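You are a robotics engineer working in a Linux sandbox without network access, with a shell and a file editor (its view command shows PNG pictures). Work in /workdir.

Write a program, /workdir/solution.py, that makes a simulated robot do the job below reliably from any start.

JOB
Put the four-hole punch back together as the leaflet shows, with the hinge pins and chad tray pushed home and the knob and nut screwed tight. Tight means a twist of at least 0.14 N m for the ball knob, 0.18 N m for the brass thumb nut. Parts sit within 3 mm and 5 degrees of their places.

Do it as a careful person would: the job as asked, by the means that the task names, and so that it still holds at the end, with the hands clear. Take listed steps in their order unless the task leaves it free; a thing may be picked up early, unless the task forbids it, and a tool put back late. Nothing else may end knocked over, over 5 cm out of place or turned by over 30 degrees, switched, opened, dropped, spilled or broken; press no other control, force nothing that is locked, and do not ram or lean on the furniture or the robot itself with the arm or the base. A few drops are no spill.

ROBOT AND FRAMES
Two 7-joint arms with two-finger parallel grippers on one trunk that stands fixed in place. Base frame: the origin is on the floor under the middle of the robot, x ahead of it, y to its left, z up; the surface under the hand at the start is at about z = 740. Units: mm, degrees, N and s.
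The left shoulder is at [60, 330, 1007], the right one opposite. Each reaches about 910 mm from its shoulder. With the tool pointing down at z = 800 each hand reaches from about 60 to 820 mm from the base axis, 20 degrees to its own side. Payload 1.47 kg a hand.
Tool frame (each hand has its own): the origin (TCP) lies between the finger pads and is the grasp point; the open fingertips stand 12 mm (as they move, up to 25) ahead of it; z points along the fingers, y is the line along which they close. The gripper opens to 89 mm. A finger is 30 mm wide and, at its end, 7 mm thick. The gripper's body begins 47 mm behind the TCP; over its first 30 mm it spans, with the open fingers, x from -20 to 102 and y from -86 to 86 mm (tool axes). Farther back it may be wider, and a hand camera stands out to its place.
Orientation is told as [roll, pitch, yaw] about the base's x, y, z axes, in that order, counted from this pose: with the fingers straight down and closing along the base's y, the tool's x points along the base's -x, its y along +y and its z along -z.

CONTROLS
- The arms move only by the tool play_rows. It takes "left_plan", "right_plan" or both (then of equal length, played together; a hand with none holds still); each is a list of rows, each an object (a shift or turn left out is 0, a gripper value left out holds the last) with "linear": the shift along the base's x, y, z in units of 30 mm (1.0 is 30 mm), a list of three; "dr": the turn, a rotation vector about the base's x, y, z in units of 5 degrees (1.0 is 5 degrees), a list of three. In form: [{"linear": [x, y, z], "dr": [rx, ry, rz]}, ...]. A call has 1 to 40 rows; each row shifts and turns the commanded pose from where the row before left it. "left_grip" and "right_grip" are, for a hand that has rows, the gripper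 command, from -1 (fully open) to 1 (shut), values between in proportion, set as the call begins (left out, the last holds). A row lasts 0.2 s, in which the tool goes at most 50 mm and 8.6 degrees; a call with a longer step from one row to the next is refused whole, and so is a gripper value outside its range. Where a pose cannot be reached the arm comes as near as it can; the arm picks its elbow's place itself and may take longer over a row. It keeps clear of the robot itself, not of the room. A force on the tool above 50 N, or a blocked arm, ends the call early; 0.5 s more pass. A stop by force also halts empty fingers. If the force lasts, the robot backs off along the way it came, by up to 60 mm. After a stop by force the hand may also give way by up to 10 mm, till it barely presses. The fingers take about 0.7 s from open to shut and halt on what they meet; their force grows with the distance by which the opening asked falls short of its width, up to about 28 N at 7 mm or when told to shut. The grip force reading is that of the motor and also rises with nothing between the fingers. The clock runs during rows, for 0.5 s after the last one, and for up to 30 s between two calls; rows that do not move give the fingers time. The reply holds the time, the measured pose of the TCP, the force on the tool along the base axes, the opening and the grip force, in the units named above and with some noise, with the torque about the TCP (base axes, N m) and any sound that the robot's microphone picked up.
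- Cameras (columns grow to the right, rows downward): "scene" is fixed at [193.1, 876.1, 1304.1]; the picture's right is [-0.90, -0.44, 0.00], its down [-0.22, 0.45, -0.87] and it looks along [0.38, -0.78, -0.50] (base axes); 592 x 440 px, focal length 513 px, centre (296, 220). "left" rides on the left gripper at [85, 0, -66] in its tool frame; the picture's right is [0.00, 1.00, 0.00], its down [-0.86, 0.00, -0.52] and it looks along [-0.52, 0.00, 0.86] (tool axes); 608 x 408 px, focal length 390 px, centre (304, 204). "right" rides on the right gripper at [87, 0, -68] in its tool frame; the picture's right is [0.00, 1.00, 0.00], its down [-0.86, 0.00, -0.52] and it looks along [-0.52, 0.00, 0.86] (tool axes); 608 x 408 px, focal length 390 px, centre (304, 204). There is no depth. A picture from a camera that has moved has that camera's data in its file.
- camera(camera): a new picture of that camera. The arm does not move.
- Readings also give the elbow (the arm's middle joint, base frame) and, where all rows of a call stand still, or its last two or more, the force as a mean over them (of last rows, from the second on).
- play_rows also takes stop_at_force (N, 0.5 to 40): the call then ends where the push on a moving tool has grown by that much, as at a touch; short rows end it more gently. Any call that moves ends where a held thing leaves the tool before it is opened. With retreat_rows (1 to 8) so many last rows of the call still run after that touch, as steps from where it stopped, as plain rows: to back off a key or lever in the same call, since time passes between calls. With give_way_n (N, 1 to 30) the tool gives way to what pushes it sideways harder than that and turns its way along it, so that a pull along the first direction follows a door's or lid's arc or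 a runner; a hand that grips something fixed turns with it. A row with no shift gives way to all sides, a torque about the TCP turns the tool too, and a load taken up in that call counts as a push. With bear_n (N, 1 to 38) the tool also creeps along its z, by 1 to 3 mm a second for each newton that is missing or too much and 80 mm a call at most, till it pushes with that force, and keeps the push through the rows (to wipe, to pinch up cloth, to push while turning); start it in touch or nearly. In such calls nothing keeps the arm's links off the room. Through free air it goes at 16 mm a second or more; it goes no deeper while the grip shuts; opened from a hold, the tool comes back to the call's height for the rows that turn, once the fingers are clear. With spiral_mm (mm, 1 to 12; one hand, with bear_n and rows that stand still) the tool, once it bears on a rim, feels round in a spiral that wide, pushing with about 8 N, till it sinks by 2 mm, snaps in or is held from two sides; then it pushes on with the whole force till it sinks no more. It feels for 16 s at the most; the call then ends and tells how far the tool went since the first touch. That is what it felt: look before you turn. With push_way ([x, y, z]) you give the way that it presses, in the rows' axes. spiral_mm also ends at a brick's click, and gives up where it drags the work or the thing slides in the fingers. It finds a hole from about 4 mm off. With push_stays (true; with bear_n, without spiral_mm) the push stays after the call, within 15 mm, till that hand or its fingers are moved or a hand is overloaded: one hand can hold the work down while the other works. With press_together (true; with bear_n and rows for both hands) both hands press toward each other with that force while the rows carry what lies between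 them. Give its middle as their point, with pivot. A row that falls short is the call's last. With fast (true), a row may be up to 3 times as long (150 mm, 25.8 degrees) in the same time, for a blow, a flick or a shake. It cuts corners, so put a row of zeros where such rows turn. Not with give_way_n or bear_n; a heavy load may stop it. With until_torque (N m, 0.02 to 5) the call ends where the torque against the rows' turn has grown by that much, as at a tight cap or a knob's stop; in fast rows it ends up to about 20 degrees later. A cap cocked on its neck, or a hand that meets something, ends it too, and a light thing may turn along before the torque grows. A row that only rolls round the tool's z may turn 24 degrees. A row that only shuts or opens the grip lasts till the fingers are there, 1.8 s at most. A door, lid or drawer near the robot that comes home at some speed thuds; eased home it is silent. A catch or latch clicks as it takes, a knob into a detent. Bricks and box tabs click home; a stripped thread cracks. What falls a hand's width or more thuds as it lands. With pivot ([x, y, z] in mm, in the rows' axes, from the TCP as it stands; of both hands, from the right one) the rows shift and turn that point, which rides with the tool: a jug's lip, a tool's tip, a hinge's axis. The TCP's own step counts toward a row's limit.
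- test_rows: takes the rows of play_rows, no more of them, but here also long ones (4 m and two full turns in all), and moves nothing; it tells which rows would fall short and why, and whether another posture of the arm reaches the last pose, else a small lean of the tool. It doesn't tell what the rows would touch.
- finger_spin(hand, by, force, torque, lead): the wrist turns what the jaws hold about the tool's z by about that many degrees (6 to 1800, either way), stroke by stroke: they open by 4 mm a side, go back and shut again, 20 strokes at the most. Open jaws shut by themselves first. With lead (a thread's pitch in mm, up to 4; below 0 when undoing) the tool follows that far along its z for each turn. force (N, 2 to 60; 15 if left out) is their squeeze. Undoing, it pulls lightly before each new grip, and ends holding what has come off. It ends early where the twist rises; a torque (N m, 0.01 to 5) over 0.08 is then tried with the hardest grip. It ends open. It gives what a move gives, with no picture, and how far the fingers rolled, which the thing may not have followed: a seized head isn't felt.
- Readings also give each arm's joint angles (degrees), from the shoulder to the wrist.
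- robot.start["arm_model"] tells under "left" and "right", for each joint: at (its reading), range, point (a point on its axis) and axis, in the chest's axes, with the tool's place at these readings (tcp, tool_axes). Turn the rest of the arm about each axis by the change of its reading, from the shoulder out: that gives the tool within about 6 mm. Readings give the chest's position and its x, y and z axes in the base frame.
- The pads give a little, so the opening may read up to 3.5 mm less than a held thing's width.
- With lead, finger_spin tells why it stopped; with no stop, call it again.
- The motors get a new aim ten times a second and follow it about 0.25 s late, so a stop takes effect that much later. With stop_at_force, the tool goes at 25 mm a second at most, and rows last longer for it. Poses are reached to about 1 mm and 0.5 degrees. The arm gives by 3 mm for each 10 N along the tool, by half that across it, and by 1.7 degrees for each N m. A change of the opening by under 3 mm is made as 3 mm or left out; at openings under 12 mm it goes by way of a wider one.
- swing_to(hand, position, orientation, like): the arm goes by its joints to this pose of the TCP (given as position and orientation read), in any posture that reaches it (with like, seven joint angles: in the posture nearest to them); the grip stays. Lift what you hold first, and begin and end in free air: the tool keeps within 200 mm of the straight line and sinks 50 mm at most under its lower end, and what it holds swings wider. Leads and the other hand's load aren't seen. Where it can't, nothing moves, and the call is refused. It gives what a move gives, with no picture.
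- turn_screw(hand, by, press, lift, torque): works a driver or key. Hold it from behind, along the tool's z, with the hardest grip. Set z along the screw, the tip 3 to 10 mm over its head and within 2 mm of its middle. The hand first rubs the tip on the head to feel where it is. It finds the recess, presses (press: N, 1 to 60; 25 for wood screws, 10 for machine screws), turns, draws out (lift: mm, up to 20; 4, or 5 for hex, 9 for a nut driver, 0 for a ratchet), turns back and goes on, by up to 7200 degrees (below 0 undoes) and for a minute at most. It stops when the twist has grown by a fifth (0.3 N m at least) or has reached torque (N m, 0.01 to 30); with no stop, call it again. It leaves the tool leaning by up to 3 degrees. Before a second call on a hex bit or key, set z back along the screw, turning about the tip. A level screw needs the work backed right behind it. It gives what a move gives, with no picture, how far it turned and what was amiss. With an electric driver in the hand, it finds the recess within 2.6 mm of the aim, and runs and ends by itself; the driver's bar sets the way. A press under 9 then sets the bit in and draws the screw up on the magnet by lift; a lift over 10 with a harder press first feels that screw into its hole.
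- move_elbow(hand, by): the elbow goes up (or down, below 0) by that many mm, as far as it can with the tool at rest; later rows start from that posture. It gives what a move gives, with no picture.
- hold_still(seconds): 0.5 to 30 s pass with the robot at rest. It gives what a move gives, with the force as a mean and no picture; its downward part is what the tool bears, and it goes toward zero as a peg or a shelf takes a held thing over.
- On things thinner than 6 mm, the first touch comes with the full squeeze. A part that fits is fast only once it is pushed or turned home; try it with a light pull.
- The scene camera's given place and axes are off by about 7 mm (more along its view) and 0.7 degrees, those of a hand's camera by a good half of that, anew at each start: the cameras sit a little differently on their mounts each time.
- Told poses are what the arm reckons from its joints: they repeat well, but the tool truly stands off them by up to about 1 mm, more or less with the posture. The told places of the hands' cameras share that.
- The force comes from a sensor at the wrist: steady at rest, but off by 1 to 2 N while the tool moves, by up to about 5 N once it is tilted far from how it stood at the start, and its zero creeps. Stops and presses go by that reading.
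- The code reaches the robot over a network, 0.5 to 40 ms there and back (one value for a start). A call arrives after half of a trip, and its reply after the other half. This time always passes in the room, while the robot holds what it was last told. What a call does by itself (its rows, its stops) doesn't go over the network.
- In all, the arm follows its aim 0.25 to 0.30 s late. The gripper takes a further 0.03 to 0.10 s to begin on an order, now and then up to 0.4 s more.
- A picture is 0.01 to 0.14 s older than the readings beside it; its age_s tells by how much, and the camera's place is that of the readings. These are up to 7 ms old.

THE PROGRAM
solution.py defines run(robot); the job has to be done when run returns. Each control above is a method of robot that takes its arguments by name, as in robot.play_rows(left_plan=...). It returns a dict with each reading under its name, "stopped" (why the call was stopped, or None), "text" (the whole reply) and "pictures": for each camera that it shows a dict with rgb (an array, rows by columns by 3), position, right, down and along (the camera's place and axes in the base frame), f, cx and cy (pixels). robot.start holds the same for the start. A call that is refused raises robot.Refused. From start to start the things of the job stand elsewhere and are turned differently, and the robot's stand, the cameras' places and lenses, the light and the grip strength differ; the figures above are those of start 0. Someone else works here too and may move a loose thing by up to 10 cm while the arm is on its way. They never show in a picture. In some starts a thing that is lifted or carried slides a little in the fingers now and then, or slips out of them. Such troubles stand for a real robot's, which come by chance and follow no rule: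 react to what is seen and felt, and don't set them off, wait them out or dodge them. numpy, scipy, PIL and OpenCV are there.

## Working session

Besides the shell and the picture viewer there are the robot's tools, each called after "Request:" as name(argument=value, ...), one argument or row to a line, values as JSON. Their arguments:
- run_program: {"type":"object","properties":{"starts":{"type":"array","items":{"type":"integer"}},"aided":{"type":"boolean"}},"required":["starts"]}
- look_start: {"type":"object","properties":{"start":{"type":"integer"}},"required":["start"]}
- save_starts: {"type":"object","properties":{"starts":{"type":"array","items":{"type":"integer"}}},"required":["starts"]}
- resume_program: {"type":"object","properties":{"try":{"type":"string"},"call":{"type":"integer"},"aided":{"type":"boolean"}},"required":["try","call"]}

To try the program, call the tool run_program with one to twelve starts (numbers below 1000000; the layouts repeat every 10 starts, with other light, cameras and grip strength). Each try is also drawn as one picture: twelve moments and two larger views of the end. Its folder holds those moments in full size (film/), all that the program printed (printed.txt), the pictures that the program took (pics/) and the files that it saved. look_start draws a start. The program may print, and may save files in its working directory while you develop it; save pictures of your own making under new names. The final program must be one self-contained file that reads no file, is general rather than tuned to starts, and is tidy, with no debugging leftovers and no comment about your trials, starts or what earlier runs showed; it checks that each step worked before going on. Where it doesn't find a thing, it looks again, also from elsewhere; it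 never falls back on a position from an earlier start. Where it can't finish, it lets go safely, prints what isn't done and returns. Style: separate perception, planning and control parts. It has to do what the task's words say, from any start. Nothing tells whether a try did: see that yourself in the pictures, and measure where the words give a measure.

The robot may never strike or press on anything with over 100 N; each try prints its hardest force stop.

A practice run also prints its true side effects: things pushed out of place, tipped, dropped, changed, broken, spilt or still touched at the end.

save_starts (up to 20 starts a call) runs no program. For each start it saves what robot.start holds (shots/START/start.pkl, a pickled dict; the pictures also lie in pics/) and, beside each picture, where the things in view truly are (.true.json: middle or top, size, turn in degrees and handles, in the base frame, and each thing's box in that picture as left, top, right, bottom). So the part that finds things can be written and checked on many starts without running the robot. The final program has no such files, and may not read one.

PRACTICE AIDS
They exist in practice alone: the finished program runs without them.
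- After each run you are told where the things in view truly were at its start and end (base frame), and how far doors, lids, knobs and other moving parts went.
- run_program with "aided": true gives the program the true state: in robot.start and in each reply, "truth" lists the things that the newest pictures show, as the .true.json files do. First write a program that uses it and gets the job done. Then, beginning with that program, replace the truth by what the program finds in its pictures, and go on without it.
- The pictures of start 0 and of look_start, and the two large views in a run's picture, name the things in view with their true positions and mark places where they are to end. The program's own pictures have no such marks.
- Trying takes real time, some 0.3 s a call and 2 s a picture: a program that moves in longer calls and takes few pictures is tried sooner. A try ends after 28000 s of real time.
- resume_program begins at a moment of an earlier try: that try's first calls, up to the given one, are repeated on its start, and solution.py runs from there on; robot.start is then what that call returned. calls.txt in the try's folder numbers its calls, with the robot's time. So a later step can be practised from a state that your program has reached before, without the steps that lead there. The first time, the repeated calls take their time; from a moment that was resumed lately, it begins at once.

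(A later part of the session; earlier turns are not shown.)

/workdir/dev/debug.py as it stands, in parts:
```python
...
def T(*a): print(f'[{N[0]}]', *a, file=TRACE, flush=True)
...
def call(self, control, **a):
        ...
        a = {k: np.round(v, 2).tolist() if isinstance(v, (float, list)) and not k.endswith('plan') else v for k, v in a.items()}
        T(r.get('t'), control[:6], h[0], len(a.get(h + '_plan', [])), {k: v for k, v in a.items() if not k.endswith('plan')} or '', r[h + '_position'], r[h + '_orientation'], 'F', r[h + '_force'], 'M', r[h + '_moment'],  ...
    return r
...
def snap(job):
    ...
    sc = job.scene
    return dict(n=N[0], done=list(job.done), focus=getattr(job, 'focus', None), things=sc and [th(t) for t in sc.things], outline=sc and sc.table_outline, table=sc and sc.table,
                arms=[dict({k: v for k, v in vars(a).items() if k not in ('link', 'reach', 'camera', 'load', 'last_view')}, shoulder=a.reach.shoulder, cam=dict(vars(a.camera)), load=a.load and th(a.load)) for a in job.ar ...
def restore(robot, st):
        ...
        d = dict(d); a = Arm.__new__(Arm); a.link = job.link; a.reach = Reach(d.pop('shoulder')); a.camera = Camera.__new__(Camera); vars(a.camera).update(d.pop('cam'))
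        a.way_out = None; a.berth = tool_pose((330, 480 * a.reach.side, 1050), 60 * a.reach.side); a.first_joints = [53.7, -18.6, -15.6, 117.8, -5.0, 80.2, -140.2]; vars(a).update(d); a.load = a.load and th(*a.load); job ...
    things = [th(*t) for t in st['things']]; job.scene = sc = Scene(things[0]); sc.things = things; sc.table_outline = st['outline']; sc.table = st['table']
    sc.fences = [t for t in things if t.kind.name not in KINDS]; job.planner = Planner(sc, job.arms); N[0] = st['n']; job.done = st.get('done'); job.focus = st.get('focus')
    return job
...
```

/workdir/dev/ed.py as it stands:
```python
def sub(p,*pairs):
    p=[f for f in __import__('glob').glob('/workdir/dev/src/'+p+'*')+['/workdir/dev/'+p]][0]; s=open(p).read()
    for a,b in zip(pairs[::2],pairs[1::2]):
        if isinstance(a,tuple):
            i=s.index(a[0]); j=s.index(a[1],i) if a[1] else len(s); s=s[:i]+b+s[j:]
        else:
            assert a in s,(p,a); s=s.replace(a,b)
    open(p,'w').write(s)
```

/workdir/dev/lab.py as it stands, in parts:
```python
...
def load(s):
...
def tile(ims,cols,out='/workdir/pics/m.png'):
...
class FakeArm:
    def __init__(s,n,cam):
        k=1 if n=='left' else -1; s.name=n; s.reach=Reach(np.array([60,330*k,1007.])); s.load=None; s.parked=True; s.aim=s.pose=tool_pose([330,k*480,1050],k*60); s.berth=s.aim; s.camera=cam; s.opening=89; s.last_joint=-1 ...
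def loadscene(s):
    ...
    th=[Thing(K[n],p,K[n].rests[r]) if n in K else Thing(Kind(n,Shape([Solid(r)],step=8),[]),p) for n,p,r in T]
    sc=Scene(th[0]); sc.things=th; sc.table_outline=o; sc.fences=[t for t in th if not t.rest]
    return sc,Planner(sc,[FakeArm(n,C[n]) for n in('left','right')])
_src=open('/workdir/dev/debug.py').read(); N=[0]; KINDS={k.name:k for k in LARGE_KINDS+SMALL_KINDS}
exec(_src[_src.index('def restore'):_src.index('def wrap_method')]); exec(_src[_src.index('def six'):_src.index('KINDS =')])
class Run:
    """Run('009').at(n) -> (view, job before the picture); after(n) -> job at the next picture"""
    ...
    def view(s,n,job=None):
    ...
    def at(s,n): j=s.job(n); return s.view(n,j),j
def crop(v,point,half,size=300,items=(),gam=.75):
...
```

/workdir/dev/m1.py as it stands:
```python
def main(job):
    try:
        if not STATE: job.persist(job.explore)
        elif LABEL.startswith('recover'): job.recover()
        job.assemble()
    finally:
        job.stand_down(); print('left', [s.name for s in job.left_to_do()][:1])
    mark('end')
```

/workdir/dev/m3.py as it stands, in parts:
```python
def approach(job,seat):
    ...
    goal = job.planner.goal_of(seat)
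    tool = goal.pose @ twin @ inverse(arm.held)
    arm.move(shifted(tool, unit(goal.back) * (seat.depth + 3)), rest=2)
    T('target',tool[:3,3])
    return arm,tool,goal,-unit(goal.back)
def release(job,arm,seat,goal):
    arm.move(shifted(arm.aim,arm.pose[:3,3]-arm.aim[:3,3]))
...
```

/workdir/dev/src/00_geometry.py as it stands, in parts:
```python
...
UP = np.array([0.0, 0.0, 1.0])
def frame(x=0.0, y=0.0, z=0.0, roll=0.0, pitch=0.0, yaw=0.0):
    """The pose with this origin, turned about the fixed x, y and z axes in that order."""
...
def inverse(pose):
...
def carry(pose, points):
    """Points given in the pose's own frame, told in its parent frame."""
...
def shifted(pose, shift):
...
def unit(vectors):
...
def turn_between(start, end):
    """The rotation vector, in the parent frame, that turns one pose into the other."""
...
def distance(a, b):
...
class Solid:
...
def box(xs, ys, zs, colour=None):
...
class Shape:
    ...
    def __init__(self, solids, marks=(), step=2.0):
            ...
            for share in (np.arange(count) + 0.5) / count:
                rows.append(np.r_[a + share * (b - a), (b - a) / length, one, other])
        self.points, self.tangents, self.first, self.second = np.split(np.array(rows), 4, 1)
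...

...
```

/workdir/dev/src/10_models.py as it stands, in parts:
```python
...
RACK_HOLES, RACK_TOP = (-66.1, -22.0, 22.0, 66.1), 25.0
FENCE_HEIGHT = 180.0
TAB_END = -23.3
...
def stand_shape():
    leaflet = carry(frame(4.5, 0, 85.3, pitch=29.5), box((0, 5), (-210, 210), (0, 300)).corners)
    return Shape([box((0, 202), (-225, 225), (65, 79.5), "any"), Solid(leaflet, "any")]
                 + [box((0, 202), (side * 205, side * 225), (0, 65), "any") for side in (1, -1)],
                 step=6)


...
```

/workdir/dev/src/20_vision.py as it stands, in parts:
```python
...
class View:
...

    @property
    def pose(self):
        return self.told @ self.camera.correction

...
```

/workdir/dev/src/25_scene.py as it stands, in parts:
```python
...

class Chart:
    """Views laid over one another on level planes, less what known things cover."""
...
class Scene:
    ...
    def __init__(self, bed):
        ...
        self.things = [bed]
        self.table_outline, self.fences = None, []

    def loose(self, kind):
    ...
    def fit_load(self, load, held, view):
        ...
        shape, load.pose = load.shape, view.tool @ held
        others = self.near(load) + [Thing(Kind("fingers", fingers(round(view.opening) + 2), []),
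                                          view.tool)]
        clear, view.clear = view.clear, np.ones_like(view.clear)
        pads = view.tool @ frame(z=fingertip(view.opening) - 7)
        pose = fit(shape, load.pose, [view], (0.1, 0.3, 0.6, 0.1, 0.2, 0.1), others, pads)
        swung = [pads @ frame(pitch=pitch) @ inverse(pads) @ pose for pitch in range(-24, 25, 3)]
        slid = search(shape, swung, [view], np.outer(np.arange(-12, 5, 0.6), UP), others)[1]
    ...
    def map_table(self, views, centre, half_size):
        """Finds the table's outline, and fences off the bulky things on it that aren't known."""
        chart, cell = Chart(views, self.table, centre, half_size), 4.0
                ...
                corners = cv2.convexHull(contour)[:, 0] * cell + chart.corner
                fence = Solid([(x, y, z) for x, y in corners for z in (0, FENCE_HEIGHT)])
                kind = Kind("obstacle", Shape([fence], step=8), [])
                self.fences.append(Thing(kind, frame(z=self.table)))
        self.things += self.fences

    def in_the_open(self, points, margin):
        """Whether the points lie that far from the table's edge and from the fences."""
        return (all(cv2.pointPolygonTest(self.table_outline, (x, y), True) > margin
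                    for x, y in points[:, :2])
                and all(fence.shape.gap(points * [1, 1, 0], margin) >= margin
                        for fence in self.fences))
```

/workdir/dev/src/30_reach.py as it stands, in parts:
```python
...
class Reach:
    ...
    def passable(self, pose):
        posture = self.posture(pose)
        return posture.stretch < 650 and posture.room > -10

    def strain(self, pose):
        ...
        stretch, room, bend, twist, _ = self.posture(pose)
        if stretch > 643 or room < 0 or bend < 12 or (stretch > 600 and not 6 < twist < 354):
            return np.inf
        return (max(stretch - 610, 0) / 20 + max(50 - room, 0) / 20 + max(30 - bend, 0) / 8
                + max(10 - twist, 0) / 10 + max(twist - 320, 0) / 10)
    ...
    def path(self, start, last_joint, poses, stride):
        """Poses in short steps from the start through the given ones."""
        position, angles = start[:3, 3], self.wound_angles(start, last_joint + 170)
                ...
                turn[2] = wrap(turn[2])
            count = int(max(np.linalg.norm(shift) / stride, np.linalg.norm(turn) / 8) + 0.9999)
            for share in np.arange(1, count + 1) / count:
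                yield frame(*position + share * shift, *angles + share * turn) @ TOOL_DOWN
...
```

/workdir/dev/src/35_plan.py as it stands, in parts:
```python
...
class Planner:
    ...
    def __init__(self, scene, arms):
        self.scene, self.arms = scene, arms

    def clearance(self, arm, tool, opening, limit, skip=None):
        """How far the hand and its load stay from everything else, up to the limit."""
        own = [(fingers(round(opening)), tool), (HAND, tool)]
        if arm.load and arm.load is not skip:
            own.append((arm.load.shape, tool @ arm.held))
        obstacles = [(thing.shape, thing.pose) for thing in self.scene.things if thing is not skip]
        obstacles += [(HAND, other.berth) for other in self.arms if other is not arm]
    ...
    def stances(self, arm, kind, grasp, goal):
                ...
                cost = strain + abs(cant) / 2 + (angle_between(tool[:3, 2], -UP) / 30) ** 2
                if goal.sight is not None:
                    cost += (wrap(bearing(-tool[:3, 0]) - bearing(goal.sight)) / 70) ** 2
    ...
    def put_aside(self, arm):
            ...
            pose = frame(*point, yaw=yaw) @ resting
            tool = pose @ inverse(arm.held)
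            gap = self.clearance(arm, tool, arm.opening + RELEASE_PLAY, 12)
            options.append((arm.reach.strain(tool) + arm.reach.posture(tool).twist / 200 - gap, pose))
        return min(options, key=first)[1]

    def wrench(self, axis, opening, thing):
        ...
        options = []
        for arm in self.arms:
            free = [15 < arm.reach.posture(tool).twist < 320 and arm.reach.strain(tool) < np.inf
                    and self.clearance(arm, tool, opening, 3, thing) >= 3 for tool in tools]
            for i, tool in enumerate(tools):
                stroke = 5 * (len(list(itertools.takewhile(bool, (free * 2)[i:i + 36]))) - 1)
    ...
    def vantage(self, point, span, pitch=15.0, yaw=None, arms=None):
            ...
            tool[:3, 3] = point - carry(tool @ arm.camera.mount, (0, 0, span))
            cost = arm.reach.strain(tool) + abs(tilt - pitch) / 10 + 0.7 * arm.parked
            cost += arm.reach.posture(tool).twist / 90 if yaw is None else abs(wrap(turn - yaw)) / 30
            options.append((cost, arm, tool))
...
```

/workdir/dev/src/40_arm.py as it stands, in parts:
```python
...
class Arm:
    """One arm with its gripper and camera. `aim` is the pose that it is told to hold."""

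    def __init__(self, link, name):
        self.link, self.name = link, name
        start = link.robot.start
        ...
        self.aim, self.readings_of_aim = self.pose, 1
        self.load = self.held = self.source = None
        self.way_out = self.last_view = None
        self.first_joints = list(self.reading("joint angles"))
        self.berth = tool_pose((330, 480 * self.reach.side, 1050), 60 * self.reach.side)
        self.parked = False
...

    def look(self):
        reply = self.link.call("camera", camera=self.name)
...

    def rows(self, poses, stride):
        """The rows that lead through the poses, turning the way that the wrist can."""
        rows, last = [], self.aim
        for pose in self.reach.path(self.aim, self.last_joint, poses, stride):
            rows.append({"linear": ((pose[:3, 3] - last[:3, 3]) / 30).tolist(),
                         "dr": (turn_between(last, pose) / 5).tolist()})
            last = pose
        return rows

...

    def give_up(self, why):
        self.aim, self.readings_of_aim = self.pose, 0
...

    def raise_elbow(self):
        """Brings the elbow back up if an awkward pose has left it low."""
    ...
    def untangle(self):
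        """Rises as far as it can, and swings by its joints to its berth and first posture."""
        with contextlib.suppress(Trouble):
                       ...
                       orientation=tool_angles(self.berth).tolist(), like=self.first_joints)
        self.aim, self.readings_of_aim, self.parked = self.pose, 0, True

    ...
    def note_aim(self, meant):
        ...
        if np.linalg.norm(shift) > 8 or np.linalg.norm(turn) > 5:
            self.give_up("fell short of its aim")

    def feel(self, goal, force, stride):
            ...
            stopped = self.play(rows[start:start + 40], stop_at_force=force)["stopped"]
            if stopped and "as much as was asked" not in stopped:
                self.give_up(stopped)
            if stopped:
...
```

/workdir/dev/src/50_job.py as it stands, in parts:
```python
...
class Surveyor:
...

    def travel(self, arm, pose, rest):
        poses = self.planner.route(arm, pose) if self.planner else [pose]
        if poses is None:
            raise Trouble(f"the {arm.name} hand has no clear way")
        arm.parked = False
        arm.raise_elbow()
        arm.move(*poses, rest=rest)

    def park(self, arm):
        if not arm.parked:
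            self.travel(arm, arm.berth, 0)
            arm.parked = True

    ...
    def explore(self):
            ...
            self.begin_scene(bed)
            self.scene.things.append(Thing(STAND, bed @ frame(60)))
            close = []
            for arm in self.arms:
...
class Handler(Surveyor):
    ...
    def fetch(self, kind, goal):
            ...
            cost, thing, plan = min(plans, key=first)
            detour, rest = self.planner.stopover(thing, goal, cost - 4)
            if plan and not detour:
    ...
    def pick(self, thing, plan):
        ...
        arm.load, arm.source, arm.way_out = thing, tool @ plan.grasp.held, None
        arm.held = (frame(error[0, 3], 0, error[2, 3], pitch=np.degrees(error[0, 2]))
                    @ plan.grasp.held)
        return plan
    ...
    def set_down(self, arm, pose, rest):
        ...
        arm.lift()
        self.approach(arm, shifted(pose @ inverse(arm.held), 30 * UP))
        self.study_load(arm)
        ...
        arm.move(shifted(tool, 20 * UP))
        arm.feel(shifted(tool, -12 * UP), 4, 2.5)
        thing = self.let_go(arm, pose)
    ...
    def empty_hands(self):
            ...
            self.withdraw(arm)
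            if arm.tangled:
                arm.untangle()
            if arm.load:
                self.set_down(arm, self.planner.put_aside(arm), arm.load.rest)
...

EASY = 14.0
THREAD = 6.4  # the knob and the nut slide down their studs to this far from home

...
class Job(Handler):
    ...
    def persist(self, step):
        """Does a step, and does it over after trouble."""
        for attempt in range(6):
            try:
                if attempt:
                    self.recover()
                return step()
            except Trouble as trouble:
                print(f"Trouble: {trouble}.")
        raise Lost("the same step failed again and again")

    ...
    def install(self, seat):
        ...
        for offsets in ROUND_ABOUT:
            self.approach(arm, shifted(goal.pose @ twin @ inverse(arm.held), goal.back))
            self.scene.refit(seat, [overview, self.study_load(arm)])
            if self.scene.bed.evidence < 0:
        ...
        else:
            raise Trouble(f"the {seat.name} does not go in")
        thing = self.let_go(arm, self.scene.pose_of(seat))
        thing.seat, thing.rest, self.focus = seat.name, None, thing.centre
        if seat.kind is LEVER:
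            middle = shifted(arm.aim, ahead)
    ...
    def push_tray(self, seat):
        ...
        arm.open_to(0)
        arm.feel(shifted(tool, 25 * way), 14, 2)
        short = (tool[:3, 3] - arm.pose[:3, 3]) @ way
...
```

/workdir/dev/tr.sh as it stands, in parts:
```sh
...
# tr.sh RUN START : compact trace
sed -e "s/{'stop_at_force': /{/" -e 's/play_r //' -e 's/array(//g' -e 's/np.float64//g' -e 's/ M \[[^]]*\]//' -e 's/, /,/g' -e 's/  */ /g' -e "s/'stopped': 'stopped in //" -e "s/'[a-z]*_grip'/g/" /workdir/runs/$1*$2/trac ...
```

View /workdir/pics/m.png

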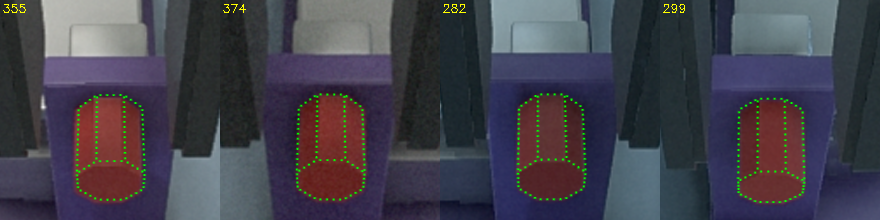

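```bash
cd /workdir/dev; ./tr.sh 026 78 | sed -n '/===== paper stop/,/===== finish thumb/p' | awk -F'[][]' '$2<=396 || ($2>=409 && !/ el /) || /touch/' | cut -c1-150 | sed 's/ j7.* el [0-9.]*//' | head -70
```

```text
[367] ===== paper stop
[367] pick paper stop [481.87 63.34 740.25] left 13.1 [ 0. -10. -34.33] [ 0. -10. -87.4] [-11.94 0. 30.35]
[368] 690.8 l 1 {g: -0.16} [330.2,480.2,1050.3] [0.1,0.0,60.1] F [-0.1,0.6,-0.4] w 51.5 0.1 
[369] 695.1 r 18 [329.9,-478.6,1051.1] [-0.1,0.6,-59.7] F [-0.1,-0.3,0.3] w 43.2 0.1 
[370] 696.1 move_e l 0 {'hand': 'left','by': 56.62} [330.2,480.2,1050.3] [0.2,0.0,60.1] F [-0.1,0.6,0.1] w 51.5 0.0 {'left hand out
[371] 704.6 l 40 [450.0,180.1,933.9] [0.1,-6.9,101.3] F [0.5,1.0,-0.3] w 51.5 0.0 
[372] 709.2 l 20 [501.1,52.6,854.7] [0.0,-9.8,-34.2] F [-0.2,0.5,-0.6] w 51.5 0.0 
[373] confirms paper stop [-0.13 0.35 0. 0. 0. -0.17] 0.81 True
[374] 711.4 l 6 [467.2,72.4,791.5] [0.0,-10.1,-34.7] F [-0.1,1.0,-0.5] w 51.5 0.1 
[375] 713.4 l 7 {5} [467.6,73.1,760.9] [0.0,-10.2,-34.6] F [-0.3,0.5,-0.2] w 51.5 0.1 
[376] 714.4 l 1 {g: 1.0} [467.4,73.2,760.9] [0.0,-10.1,-34.6] F [-0.2,0.5,-0.2] w 36.0 28.1 
[377] 715.5 l 3 [466.8,73.5,786.2] [0.1,-10.1,-34.6] F [0.0,0.6,-0.7] w 36.0 28.2 
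[378] 724.5 l 40 [559.8,154.0,898.3] [-0.2,-10.1,-102.9] F [-0.4,0.7,-0.6] w 36.0 27.9 
[379] 726.1 l 5 [564.6,158.7,863.6] [0.1,-9.9,-87.4] F [-0.2,0.4,-0.9] w 36.0 27.8 
[380] held [-0.05 -0.08 -0.12] [0.01 0.08 0. ] 0.6
[381] 728.2 l 7 [564.9,212.0,822.6] [-0.1,-10.4,-87.0] F [-0.1,0.7,-0.5] w 36.0 28.0 
[382] held [-0.04 0.03 -0.14] [-0. 0.12 0. ] 0.64
[382] refit [-0.58 -0.13 -0.89 0. 0. -0.01] 0.51
[382] insert [564.12 211.54 785.85] [ 0. -10.39 -87.41]
[383] 729.4 l 2 [564.5,211.5,816.7] [-0.1,-10.5,-87.5] F [-0.2,0.4,-0.3] w 36.0 28.1 
[384] 732.7 l 31 {6} [564.4,211.4,802.9] [-0.1,-10.5,-87.5] F [-0.2,0.7,-0.4] w 36.0 28.3 {row 14 (left hand): touch'}
[385] 733.7 l 2 [564.2,211.4,805.5] [-0.1,-10.3,-87.5] F [-1.5,3.1,-1.4] w 36.0 28.2 
[386] 735.3 l 23 {6} [564.1,211.2,803.1] [-0.1,-10.4,-87.5] F [-0.7,1.7,-1.0] w 36.0 28.0 {row 5 (left hand): touch'}
[387] 736.3 l 2 [564.4,211.4,806.0] [-0.1,-10.4,-87.5] F [-0.9,1.5,-0.6] w 36.0 28.1 
[388] 740.2 l 24 {6} [563.8,211.3,789.0] [0.0,-10.4,-87.5] F [-0.1,0.9,-0.1] w 36.0 27.7 {row 17 (left hand): touch'}
[389] 741.2 l 2 [564.1,212.5,792.2] [-0.1,-10.5,-87.5] F [-0.4,0.4,-0.7] w 36.0 27.8 
[390] 743.0 l 14 {6} [564.2,212.1,789.1] [-0.1,-10.5,-87.5] F [-0.4,0.5,0.1] w 36.0 28.1 {row 6 (left hand): touch'}
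[391] 744.6 l 5 [564.3,211.5,822.6] [-0.1,-10.5,-87.5] F [-0.1,0.8,-0.6] w 36.0 28.4 
[392] 746.6 l 7 [564.6,211.4,822.4] [-0.1,-10.4,-87.5] F [-0.1,0.5,-0.7] w 36.0 27.9 
[393] held [-0.04 0. 0.02] [-0.01 0.07 0. ] 0.64
[393] refit [-0.14 0.01 -0.09 0. 0. -0.04] 0.52
[393] insert [564.11 211.64 785.75] [ -0. -10.47 -87.45]
[394] 747.8 l 2 [564.2,210.7,817.1] [-0.1,-10.4,-87.5] F [-0.2,0.7,-1.0] w 36.0 28.4 
[395] 751.0 l 31 {6} [564.7,211.3,802.9] [-0.1,-10.5,-87.5] F [-0.2,0.5,-0.2] w 36.0 27.7 {row 13 (left hand): touch'}
[396] 752.0 l 2 [564.6,211.6,805.5] [-0.2,-10.4,-87.5] F [-1.9,0.5,-1.1] w 36.0 28.1 
[397] 753.6 l 23 {6} [564.5,211.7,802.9] [-0.1,-10.4,-87.5] F [-1.2,0.9,-0.9] w 36.0 27.5 {row 6 (left hand): touch'}
[399] 758.3 l 23 {6} [564.2,211.8,789.2] [-0.1,-10.4,-87.5] F [-0.4,1.1,0.3] w 36.0 27.7 {row 16 (left hand): touch'}
[401] 761.0 l 14 {6} [563.8,211.3,789.0] [0.0,-10.4,-87.5] F [0.3,0.8,-0.1] w 36.0 27.7 {row 6 (left hand): touch'}
[406] 767.3 l 31 {6} [565.1,208.9,814.9] [-0.1,-10.5,-87.5] F [-0.1,0.9,-0.4] w 36.0 27.7 {row 5 (left hand): touch'}
[408] 770.0 l 32 {6} [564.6,214.3,814.8] [-0.1,-10.5,-87.5] F [-0.1,0.7,-0.3] w 36.0 28.4 {row 6 (left hand): touch'}
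[409] TROUBLE
[409] ===== recover 409
[412] held [-0.05 -0. -0.04] [0.01 0.09 0. ] 0.61
[414] 785.8 l 13 {4} [444.4,-67.5,761.0] [0.1,-10.6,25.7] F [-0.1,0.5,-0.3] w 36.0 28.6 {row 11 (left hand): touch'}
[424] update 1s bed(602,35)0/0.52 stan(788,22)0/0.73 tray(389,-263)0/0.68 rack(620,331)0/0.81 stop(460,-60)0/0.74 nut(509,9)0/0.74
[424] ===== paper stop
[424] pick paper stop [460.1 -60.13 740.25] left 5.9 [ 0. 0. 115.23] [0. 0. 2.55] [-6. 0. 32.13]
[428] confirms paper stop [-0.23 -0.62 0. 0. 0. 0.61] 0.82 True
[434] held [-0.05 0.01 -0.76] [-0. 0.19 0.01] 0.64
[437] held [-0.01 -0.11 0.07] [0. 0.11 0.01] 0.67
[437] refit [ 0.09 0.51 0.4 0. 0. -0.01] 0.65
[437] insert [558.98 194.84 789.99] [ 0. -0.5 2.55]
[439] 836.6 l 31 {6} [559.3,194.6,790.9] [0.2,-0.5,2.3] F [-0.5,0.7,0.2] w 24.0 27.9 {row 26 (left hand): touch'}
[442] shortfall paper stop [1. 0.68]
[442] ===== thumb nut
[442] stopover 41s 7.5
[442] pick thumb nut [509.32 9.75 740.8 ] left 7.5 [ 0. 10. -165.] [ -0. 10. -30.] [11.85 0. 30.91]
[445] confirms thumb nut [-0.64 -0.03 0. 0. 0. 0. ] 0.48 True
[451] held [ 0.04 -0.25 1.22] [ 0. -0.02 -0.01] 0.23
[453] 895.9 l 13 {4} [436.2,-8.4,770.4] [-0.1,9.8,-30.0] F [0.3,0.7,-0.2] w 24.0 27.4 {row 7 (left hand): touch'}
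[455] pick thumb nut [420. -0. 740.8] left 2.3 [ 0. 0. -30.] [ 0. 0. -12.46] [ 0. 0. 28.35]
[459] confirms thumb nut [6.68 1. 0. 0. 0. 0. ] 0.12 False
[459] TROUBLE
[459] ===== recover 459
[468] update 1s bed(602,36)0/0.65 stan(788,22)0/0.73 tray(389,-263)0/0.68 rack(620,331)0/0.81 nut(433,-8)0/0.80
[468] ===== thumb nut
[468] pick thumb nut [433.45 -8.32 740.8 ] left 2.3 [ 0. 0. -30.] [ 0. 0. -12.46] [ 0. 0. 28.35]
[471] confirms thumb nut [0.2 0.05 0. 0. 0. 0. ] 0.72 True
[477] held [-0.01 -0.02 0.12] [0.01 0.04 0. ] 0.57
[479] held [-0.01 -0.02 -0.05] [0.01 0. 0. ] 0.57
```

```bash
cd /workdir/dev; ./tr.sh 026 78 | awk -F'[][]' '$2>=444 && $2<=455' | cut -c1-150 | sed 's/ j7.* el [0-9.]*//'; cat > v.py <<'E'
exec(open('/workdir/dev/lab.py').read())
# v.py RUN n,n,.. [half] : crops round the load or the focus, with the believed shapes
R=Run(sys.argv[1]); half=float(sys.argv[3]) if len(sys.argv)>3 else 40; ims=[]
for n in eval(sys.argv[2]+','):
    v,j=R.at(n); a=v.arm
    if a.load: a.load.pose=v.tool@a.held; t=a.load; c=t.centre
    else: c=j.focus; t=min(j.scene.things,key=lambda t:np.linalg.norm(t.centre-c))
    ims.append(crop(v,c,half,280,[(t.shape,t.pose)]))
    print(n,[(u['name'],u['centre'],u['yaw'],u['tilt']) for u in v.truth or [] if np.linalg.norm(u['centre']-c)<half],c.round(1))
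tile(ims,4)
E
python v.py 026_start78 445,451,459
```

```text
[444] 878.0 l 32 [448.4,-5.3,816.6] [-0.1,10.0,-165.1] F [0.0,0.7,-0.6] w 40.0 0.1 
[445] confirms thumb nut [-0.64 -0.03 0. 0. 0. 0. ] 0.48 True
[446] 880.2 l 7 [491.5,4.5,791.8] [-0.1,10.0,-165.1] F [0.0,0.3,-0.2] w 40.0 0.0 
[447] 882.2 l 7 {5} [491.5,5.4,761.5] [-0.1,10.0,-165.1] F [-0.3,0.8,-0.6] w 40.0 0.1 
[448] 883.4 l 1 {g: 1.0} [491.4,5.5,761.5] [-0.1,10.0,-165.1] F [-0.1,0.9,-0.6] w 24.8 28.0 
[449] 884.5 l 3 [492.0,5.9,786.4] [-0.1,10.0,-165.0] F [-0.3,0.6,-1.1] w 24.8 27.9 
[450] 892.8 l 37 [433.2,-9.0,791.6] [0.2,10.2,-30.0] F [0.0,0.6,-0.7] w 24.0 27.5 
[451] held [ 0.04 -0.25 1.22] [ 0. -0.02 -0.01] 0.23
[452] 893.9 l 2 [435.6,-8.6,782.4] [-0.1,9.7,-30.1] F [0.0,0.6,-0.6] w 24.0 27.8 
[453] 895.9 l 13 {4} [436.2,-8.4,770.4] [-0.1,9.8,-30.0] F [0.3,0.7,-0.2] w 24.0 27.4 {row 7 (left hand): touch'}
[454] 896.8 l 1 {g: 0.28} [436.1,-8.4,770.4] [-0.1,9.8,-30.1] F [0.2,0.6,-0.4] w 31.2 0.0 
[455] 898.2 l 4 [435.6,-9.3,791.6] [-0.1,9.8,-30.0] F [0.1,0.8,-0.6] w 31.2 0.1 
[455] pick thumb nut [420. -0. 740.8] left 2.3 [ 0. 0. -30.] [ 0. 0. -12.46] [ 0. 0. 28.35]
445 [] [509.3   9.8 740.8]
451 [] [417.9   0.5 770.8]
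459 [] [420.   -0.  740.8]
```

View /workdir/pics/m.png

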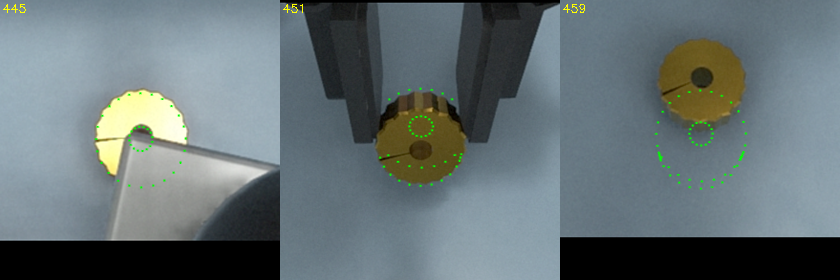

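```bash
cd /workdir/dev; cat > /tmp/e.py <<'E'
from ed import sub
sub('25','''                fence = Solid([(x, y, z) for x, y in corners for z in (0, FENCE_HEIGHT)])
                kind = Kind("obstacle", Shape([fence], step=8), [])
                self.fences.append(Thing(kind, frame(z=self.table)))
        self.things += self.fences
''','''                fence = Solid([(x, y, z) for x, y in corners for z in (0, FENCE_HEIGHT)])
                self.fences.append(obstacle(Shape([fence], step=8), frame(z=self.table)))
        self.things += self.fences
        stands = self.loose(STAND)
        front = stands[0].pose if stands else self.bed.pose
        depth = ((self.table_outline[:, 0] - front[:2, 3]) @ front[:2, 0]).max()
        self.wall = front @ frame(min(depth, STAND_DEPTH + 5) if stands else depth - 40)

    def wall_gap(self, shape, pose):
        """How far the shape stays from the wall that rises behind the table."""
        return -carry(inverse(self.wall) @ pose, shape.corners)[:, 0].max()
''',
'''"""Finds the table's outline, and fences off the bulky things on it that aren't known."""''','''"""Finds the table's outline and the wall, and fences off bulky, unknown things."""''',
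"self.table_outline, self.fences = None, []","self.table_outline, self.wall, self.fences = None, None, []",
'''        others = self.near(load) + [Thing(Kind("fingers", fingers(round(view.opening) + 2), []),
                                          view.tool)]
''','''        others = self.near(load) + [obstacle(fingers(round(view.opening) + 2), view.tool)]
''',
"class Chart:",'''def obstacle(shape, pose):
    return Thing(Kind("obstacle", shape, []), pose)


class Chart:''',
"for pitch in range(-24, 25, 3)]","for pitch in range(-60, 61, 3)]")
sub('10',"box((0, 202), (-225, 225)","box((0, STAND_DEPTH), (-225, 225)",'''[box((0, 202), (side * 205, side * 225), (0, 65), "any") for side in (1, -1)],
                 step=6)''','''[box((0, STAND_DEPTH), (side * 205, side * 225), (0, 65), "any")
                    for side in (1, -1)], step=6)''',"FENCE_HEIGHT = 180.0","STAND_DEPTH, FENCE_HEIGHT = 202.0, 180.0")
sub('30',"posture.stretch < 650","posture.stretch < 645","stretch > 643","stretch > 642","max(stretch - 610, 0) / 20","max(stretch - 610, 0) / 9")
sub('35','''        self.scene, self.arms = scene, arms
''','''        self.scene, self.arms = scene, arms

    def admits(self, arm, tool):
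        """Whether the hand can let go of its load at that pose."""
        opening = arm.opening + RELEASE_PLAY
        return (arm.reach.passable(tool) and tool[2, 2] < -0.4 and self.headroom(tool, opening) > -1
                and self.clearance(arm, tool, opening, 1, arm.load) > -1)
''',
'''        obstacles = [(thing.shape''','''        limit = min(limit, *(self.scene.wall_gap(*body) for body in own))
        obstacles = [(thing.shape''',
'''                if goal.sight is not None:''','''                cost += arm.reluctance(tool)
                if goal.sight is not None:''',
'''            cost = arm.reach.strain(tool) + abs(tilt - pitch) / 10 + 0.7 * arm.parked
''','''            cost = arm.reach.strain(tool) + arm.reluctance(tool) + abs(tilt - pitch) / 10
''',
'''            tool = pose @ inverse(arm.held)
            gap = self.clearance(arm, tool, arm.opening + RELEASE_PLAY, 12)
            options.append((arm.reach.strain(tool) + arm.reach.posture(tool).twist / 200 - gap, pose))
''','''            tool = pose @ inverse(arm.gripped)
            cost = arm.reach.strain(shifted(tool, LIFT * UP)) + arm.reluctance(tool)
            cost -= self.clearance(arm, tool, arm.opening + RELEASE_PLAY, 12)
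            options.append((cost + arm.reach.posture(tool).twist / 200, pose))
''')
sub('40',"        self.load = self.held = self.source = None\n",
'''        self.load = self.source = None  # the part in the fingers, and the pose in which it lay
        self.gripped = self.held = None  # its pose in the tool's frame, at first and now
        self.setbacks = []  # poses that the arm could not get to in the present step
''',
'''        self.first_joints = list(self.reading("joint angles"))
''','',
'''    """One arm with its gripper and camera. `aim` is the pose that it is told to hold."""
''','''    """One arm with its gripper and camera. `aim` is the pose that it is told to hold."""

    ELBOW_UP = [60, -28, -30, 122, -14, 82, -143]
''',
'''    def look(self):''','''    def reluctance(self, tool):
        """A cost for poses like those that the arm could not get to."""
        return 4 * sum(distance(tool, pose) < 140 and np.linalg.norm(turn_between(tool, pose)) < 18
                       for pose in self.setbacks)

    def look(self):''',
("    def give_up(self, why):","    def raise_elbow"),'''    def give_up(self, why, goal):
        self.aim, self.readings_of_aim = self.pose, 0
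        if self.holds() or not self.load:
            self.setbacks.append(goal)
        raise Trouble(f"the {self.name} arm {why}")

    def could_follow(self, poses):
        """Whether the arm, from its present posture, would keep to a way through the poses."""
        steps = list(self.reach.path(self.aim, self.last_joint, poses, 40))
        rows = self.rows_through(steps[::-(1 + len(steps) // 41)][::-1]) or [{}]
        reply = self.link.call("test_rows", **{f"{self.name}_plan": rows})
        return f"{self.name} hand would fall short" not in reply

    def move(self, *poses, stride=40.0, rest=1):
        """Goes through free air by way of the poses, and rests for so many rows."""
        rows = self.rows(poses, stride) + [{}] * rest
        for start in range(0, len(rows), 40):
            stopped = self.play(rows[start:start + 40])["stopped"]
            if stopped:
                self.give_up(stopped, poses[-1])
        self.note_aim(poses[-1])

''',
("    def rows(self, poses, stride):","            rows.append"),'''    def rows(self, poses, stride):
        """The rows that lead through the poses, turning the way that the wrist can."""
        return self.rows_through(self.reach.path(self.aim, self.last_joint, poses, stride))

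    def rows_through(self, steps):
        rows, last = [], self.aim
        for pose in steps:
''',
('        """Rises as far as it can, and swings','        self.aim, self.readings_of_aim, self.parked'),'''        """Rises as far as it can, and swings by its joints to its berth, elbow up."""
        inward = 60 * unit((self.berth - self.aim)[:3, 3] * [1, 1, 0])
        with contextlib.suppress(Trouble):
            self.move(shifted(self.aim, 50 * UP),
                      shifted(self.aim, inward + (self.berth - self.aim)[2, 3] * UP), stride=15)
        self.link.call("swing_to", hand=self.name, position=self.berth[:3, 3].tolist(),
                       orientation=tool_angles(self.berth).tolist(), like=self.ELBOW_UP)
''',
'''self.give_up("fell short of its aim")''','''self.give_up("fell short of its aim", meant)''',
'''not in stopped:
                self.give_up(stopped)''','''not in stopped:
                self.give_up(stopped, goal)''',
'''not in stopped:
            self.give_up(stopped)''','''not in stopped:
            self.give_up(stopped, self.aim)''',
("    @property\n    def tangled","    def reluctance"),'')
sub('30','''            count = int(max(np.linalg.norm(shift) / stride, np.linalg.norm(turn) / 8) + 0.9999)
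''','''            length = np.linalg.norm(shift)
            count = int(max(length / stride, min(length / 15, 8), np.linalg.norm(turn) / 8) + 0.9999)
''','''"""Poses in short steps from the start through the given ones."""''','''"""Poses in short steps from the start through the given ones; short legs go slowly."""''')
sub('50',("    def travel(self","    def park"),'''    def travel(self, arm, pose, rest):
        arm.raise_elbow()
        for last_try in (False, True):
            poses = self.planner.route(arm, pose) if self.planner else [pose]
            if poses and (last_try or arm.could_follow(poses)):
                arm.parked = False
                return arm.move(*poses, rest=rest)
            if not last_try:
                arm.untangle()
        arm.give_up("has no clear way", pose)

''',
'''        arm.held = (frame(error[0, 3], 0, error[2, 3], pitch=np.degrees(error[0, 2]))
                    @ plan.grasp.held)''','''        error = frame(error[0, 3], 0, error[2, 3], pitch=np.degrees(error[0, 2]))
        arm.gripped = arm.held = error @ plan.grasp.held''',
('''        self.approach(arm, shifted(pose @ inverse(arm.held), 30 * UP))''',"        arm.feel(shifted(tool, -12"),'''        tool = pose @ inverse(arm.gripped)
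        self.approach(arm, shifted(tool, LIFT * UP))
        self.study_load(arm)
        if self.planner.admits(arm, pose @ inverse(arm.held)):
            tool = pose @ inverse(arm.held)
            arm.move(shifted(tool, LIFT * UP), shifted(tool, 20 * UP))
''',
'''            if arm.tangled:
                arm.untangle()
''','',
'''                    self.recover()
                return step()
            except Trouble as trouble:
                print(f"Trouble: {trouble}.")
''','''                    self.recover()
                return step()
            except Trouble as trouble:
                print(f"Trouble: {trouble}.")
''',
'''        for attempt in range(6):
''','''        for arm in self.arms:
            arm.setbacks.clear()
        for attempt in range(8):
''',
'''            self.approach(arm, shifted(goal.pose @ twin @ inverse(arm.held), goal.back))
''','''            tool = goal.pose @ twin @ inverse(arm.held)
            if not self.planner.admits(arm, tool):
                raise Trouble(f"the {seat.name} has turned too far in the fingers")
            self.approach(arm, shifted(tool, goal.back))
''',
'''        else:
            raise Trouble(f"the {seat.name} does not go in")
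        thing = self.let_go(arm, self.scene.pose_of(seat))
''','''        else:
            arm.setbacks.append(plan.put)
            raise Trouble(f"the {seat.name} does not go in")
        if seat.kind is HINGE_PIN:
            arm.feel(shifted(arm.aim, 25 * way), FIRM, 1.4)
        thing = self.let_go(arm, self.scene.pose_of(seat))
''',"25 * way), 14, 2)","25 * way), FIRM, 2)","EASY = 14.0\n","EASY = 11.0  # a transfer of lower cost is not weighed against others\nFIRM = 14.0  # N, to push a part home without pushing the bed away\n",
"self.planner.stopover(thing, goal, cost - 4)","self.planner.stopover(thing, goal, cost - 1)")
sub('debug.py',"    else:\n        extra","    elif control == 'test_rows':\n        if 'short' in r['text']: T('TEST', r['text'][-170:])\n    else:\n        extra",
"'j7', r[h + '_joint angles'][6]","'j', np.round(r[h + '_joint angles'])[[0, 1, 3, 6]].astype(int).tolist()",
"outline=sc and sc.table_outline,","outline=sc and sc.table_outline, wall=sc and sc.wall,",
"a.first_joints = [53.7, -18.6, -15.6, 117.8, -5.0, 80.2, -140.2]; vars(a).update(d)","a.setbacks = []; a.gripped = d['held']; vars(a).update(d)",
"sc.table = st['table']\n","sc.table = st['table']; sc.wall = st['wall'] if 'wall' in st else (sc.loose(STAND) or [sc.bed])[0].pose @ frame(207)\n",
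"dict({k: v for k, v in vars(a)","dict({k: list(v) if k == 'setbacks' else v for k, v in vars(a)")
sub('lab.py',"sc.table_outline=o;","sc.table_outline=o; sc.wall=sc.loose(STAND)[0].pose@frame(207);","s.last_joint=-140","s.last_joint=-140; s.reluctance=lambda t:0")
sub('50','''            self.scene.things.append(Thing(STAND, bed @ frame(60)))
''','''            self.scene.things.append(Thing(STAND, bed @ frame(60)))
''')
sub('25',"self.table_outline, self.wall, self.fences = None, None, []","self.table_outline, self.fences = None, []\n        self.wall = bed.pose @ frame(STAND_DEPTH)  # a cautious guess, till the table is mapped")
E
PYTHONPATH=. python /tmp/e.py; python build.py m1.py 026_start76 'punch head 4'; python t18.py 026_start76 'punch head 4'| sed 's/np.float64//g;s/array//g'
```

```text
resume at call 184
punch head 4 [ 830.89 -143.32  749.24] 0 None 1
  stop ((10.9), 'right', ([ 820.68, -149.28,  764.17]), ([ -0.  , -20.  ,  30.04]), ([391.61,  68.32, 764.17]), ([  0., -20., -45.]), 50.5) 0 16
```

```bash
cd /workdir/dev; cat > /tmp/e.py <<'E'
from ed import sub
sub('50','''            if not last_try:
                arm.untangle()
''','''            if not last_try and (poses or self.planner.clear_above(arm, arm.aim, 1)):
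                arm.untangle()
''')
sub('35','''            if arm.reach.strain(pose) < np.inf and all(
                    self.clearance(arm, shifted(pose, z * UP), arm.opening, 8) >= 8
                    for z in (0, 25, 50, 75)):
                return pose
''','''            if arm.reach.strain(pose) < np.inf and self.clear_above(arm, pose, 8):
                return pose
''','''    def headroom(self''','''    def clear_above(self, arm, tool, margin):
        return all(self.clearance(arm, shifted(tool, z * UP), arm.opening, margin) >= margin
                   for z in (0, 25, 50, 75))

    def headroom(self''')
E
PYTHONPATH=. python /tmp/e.py; python build.py m1.py
```

```text
(no output)
```

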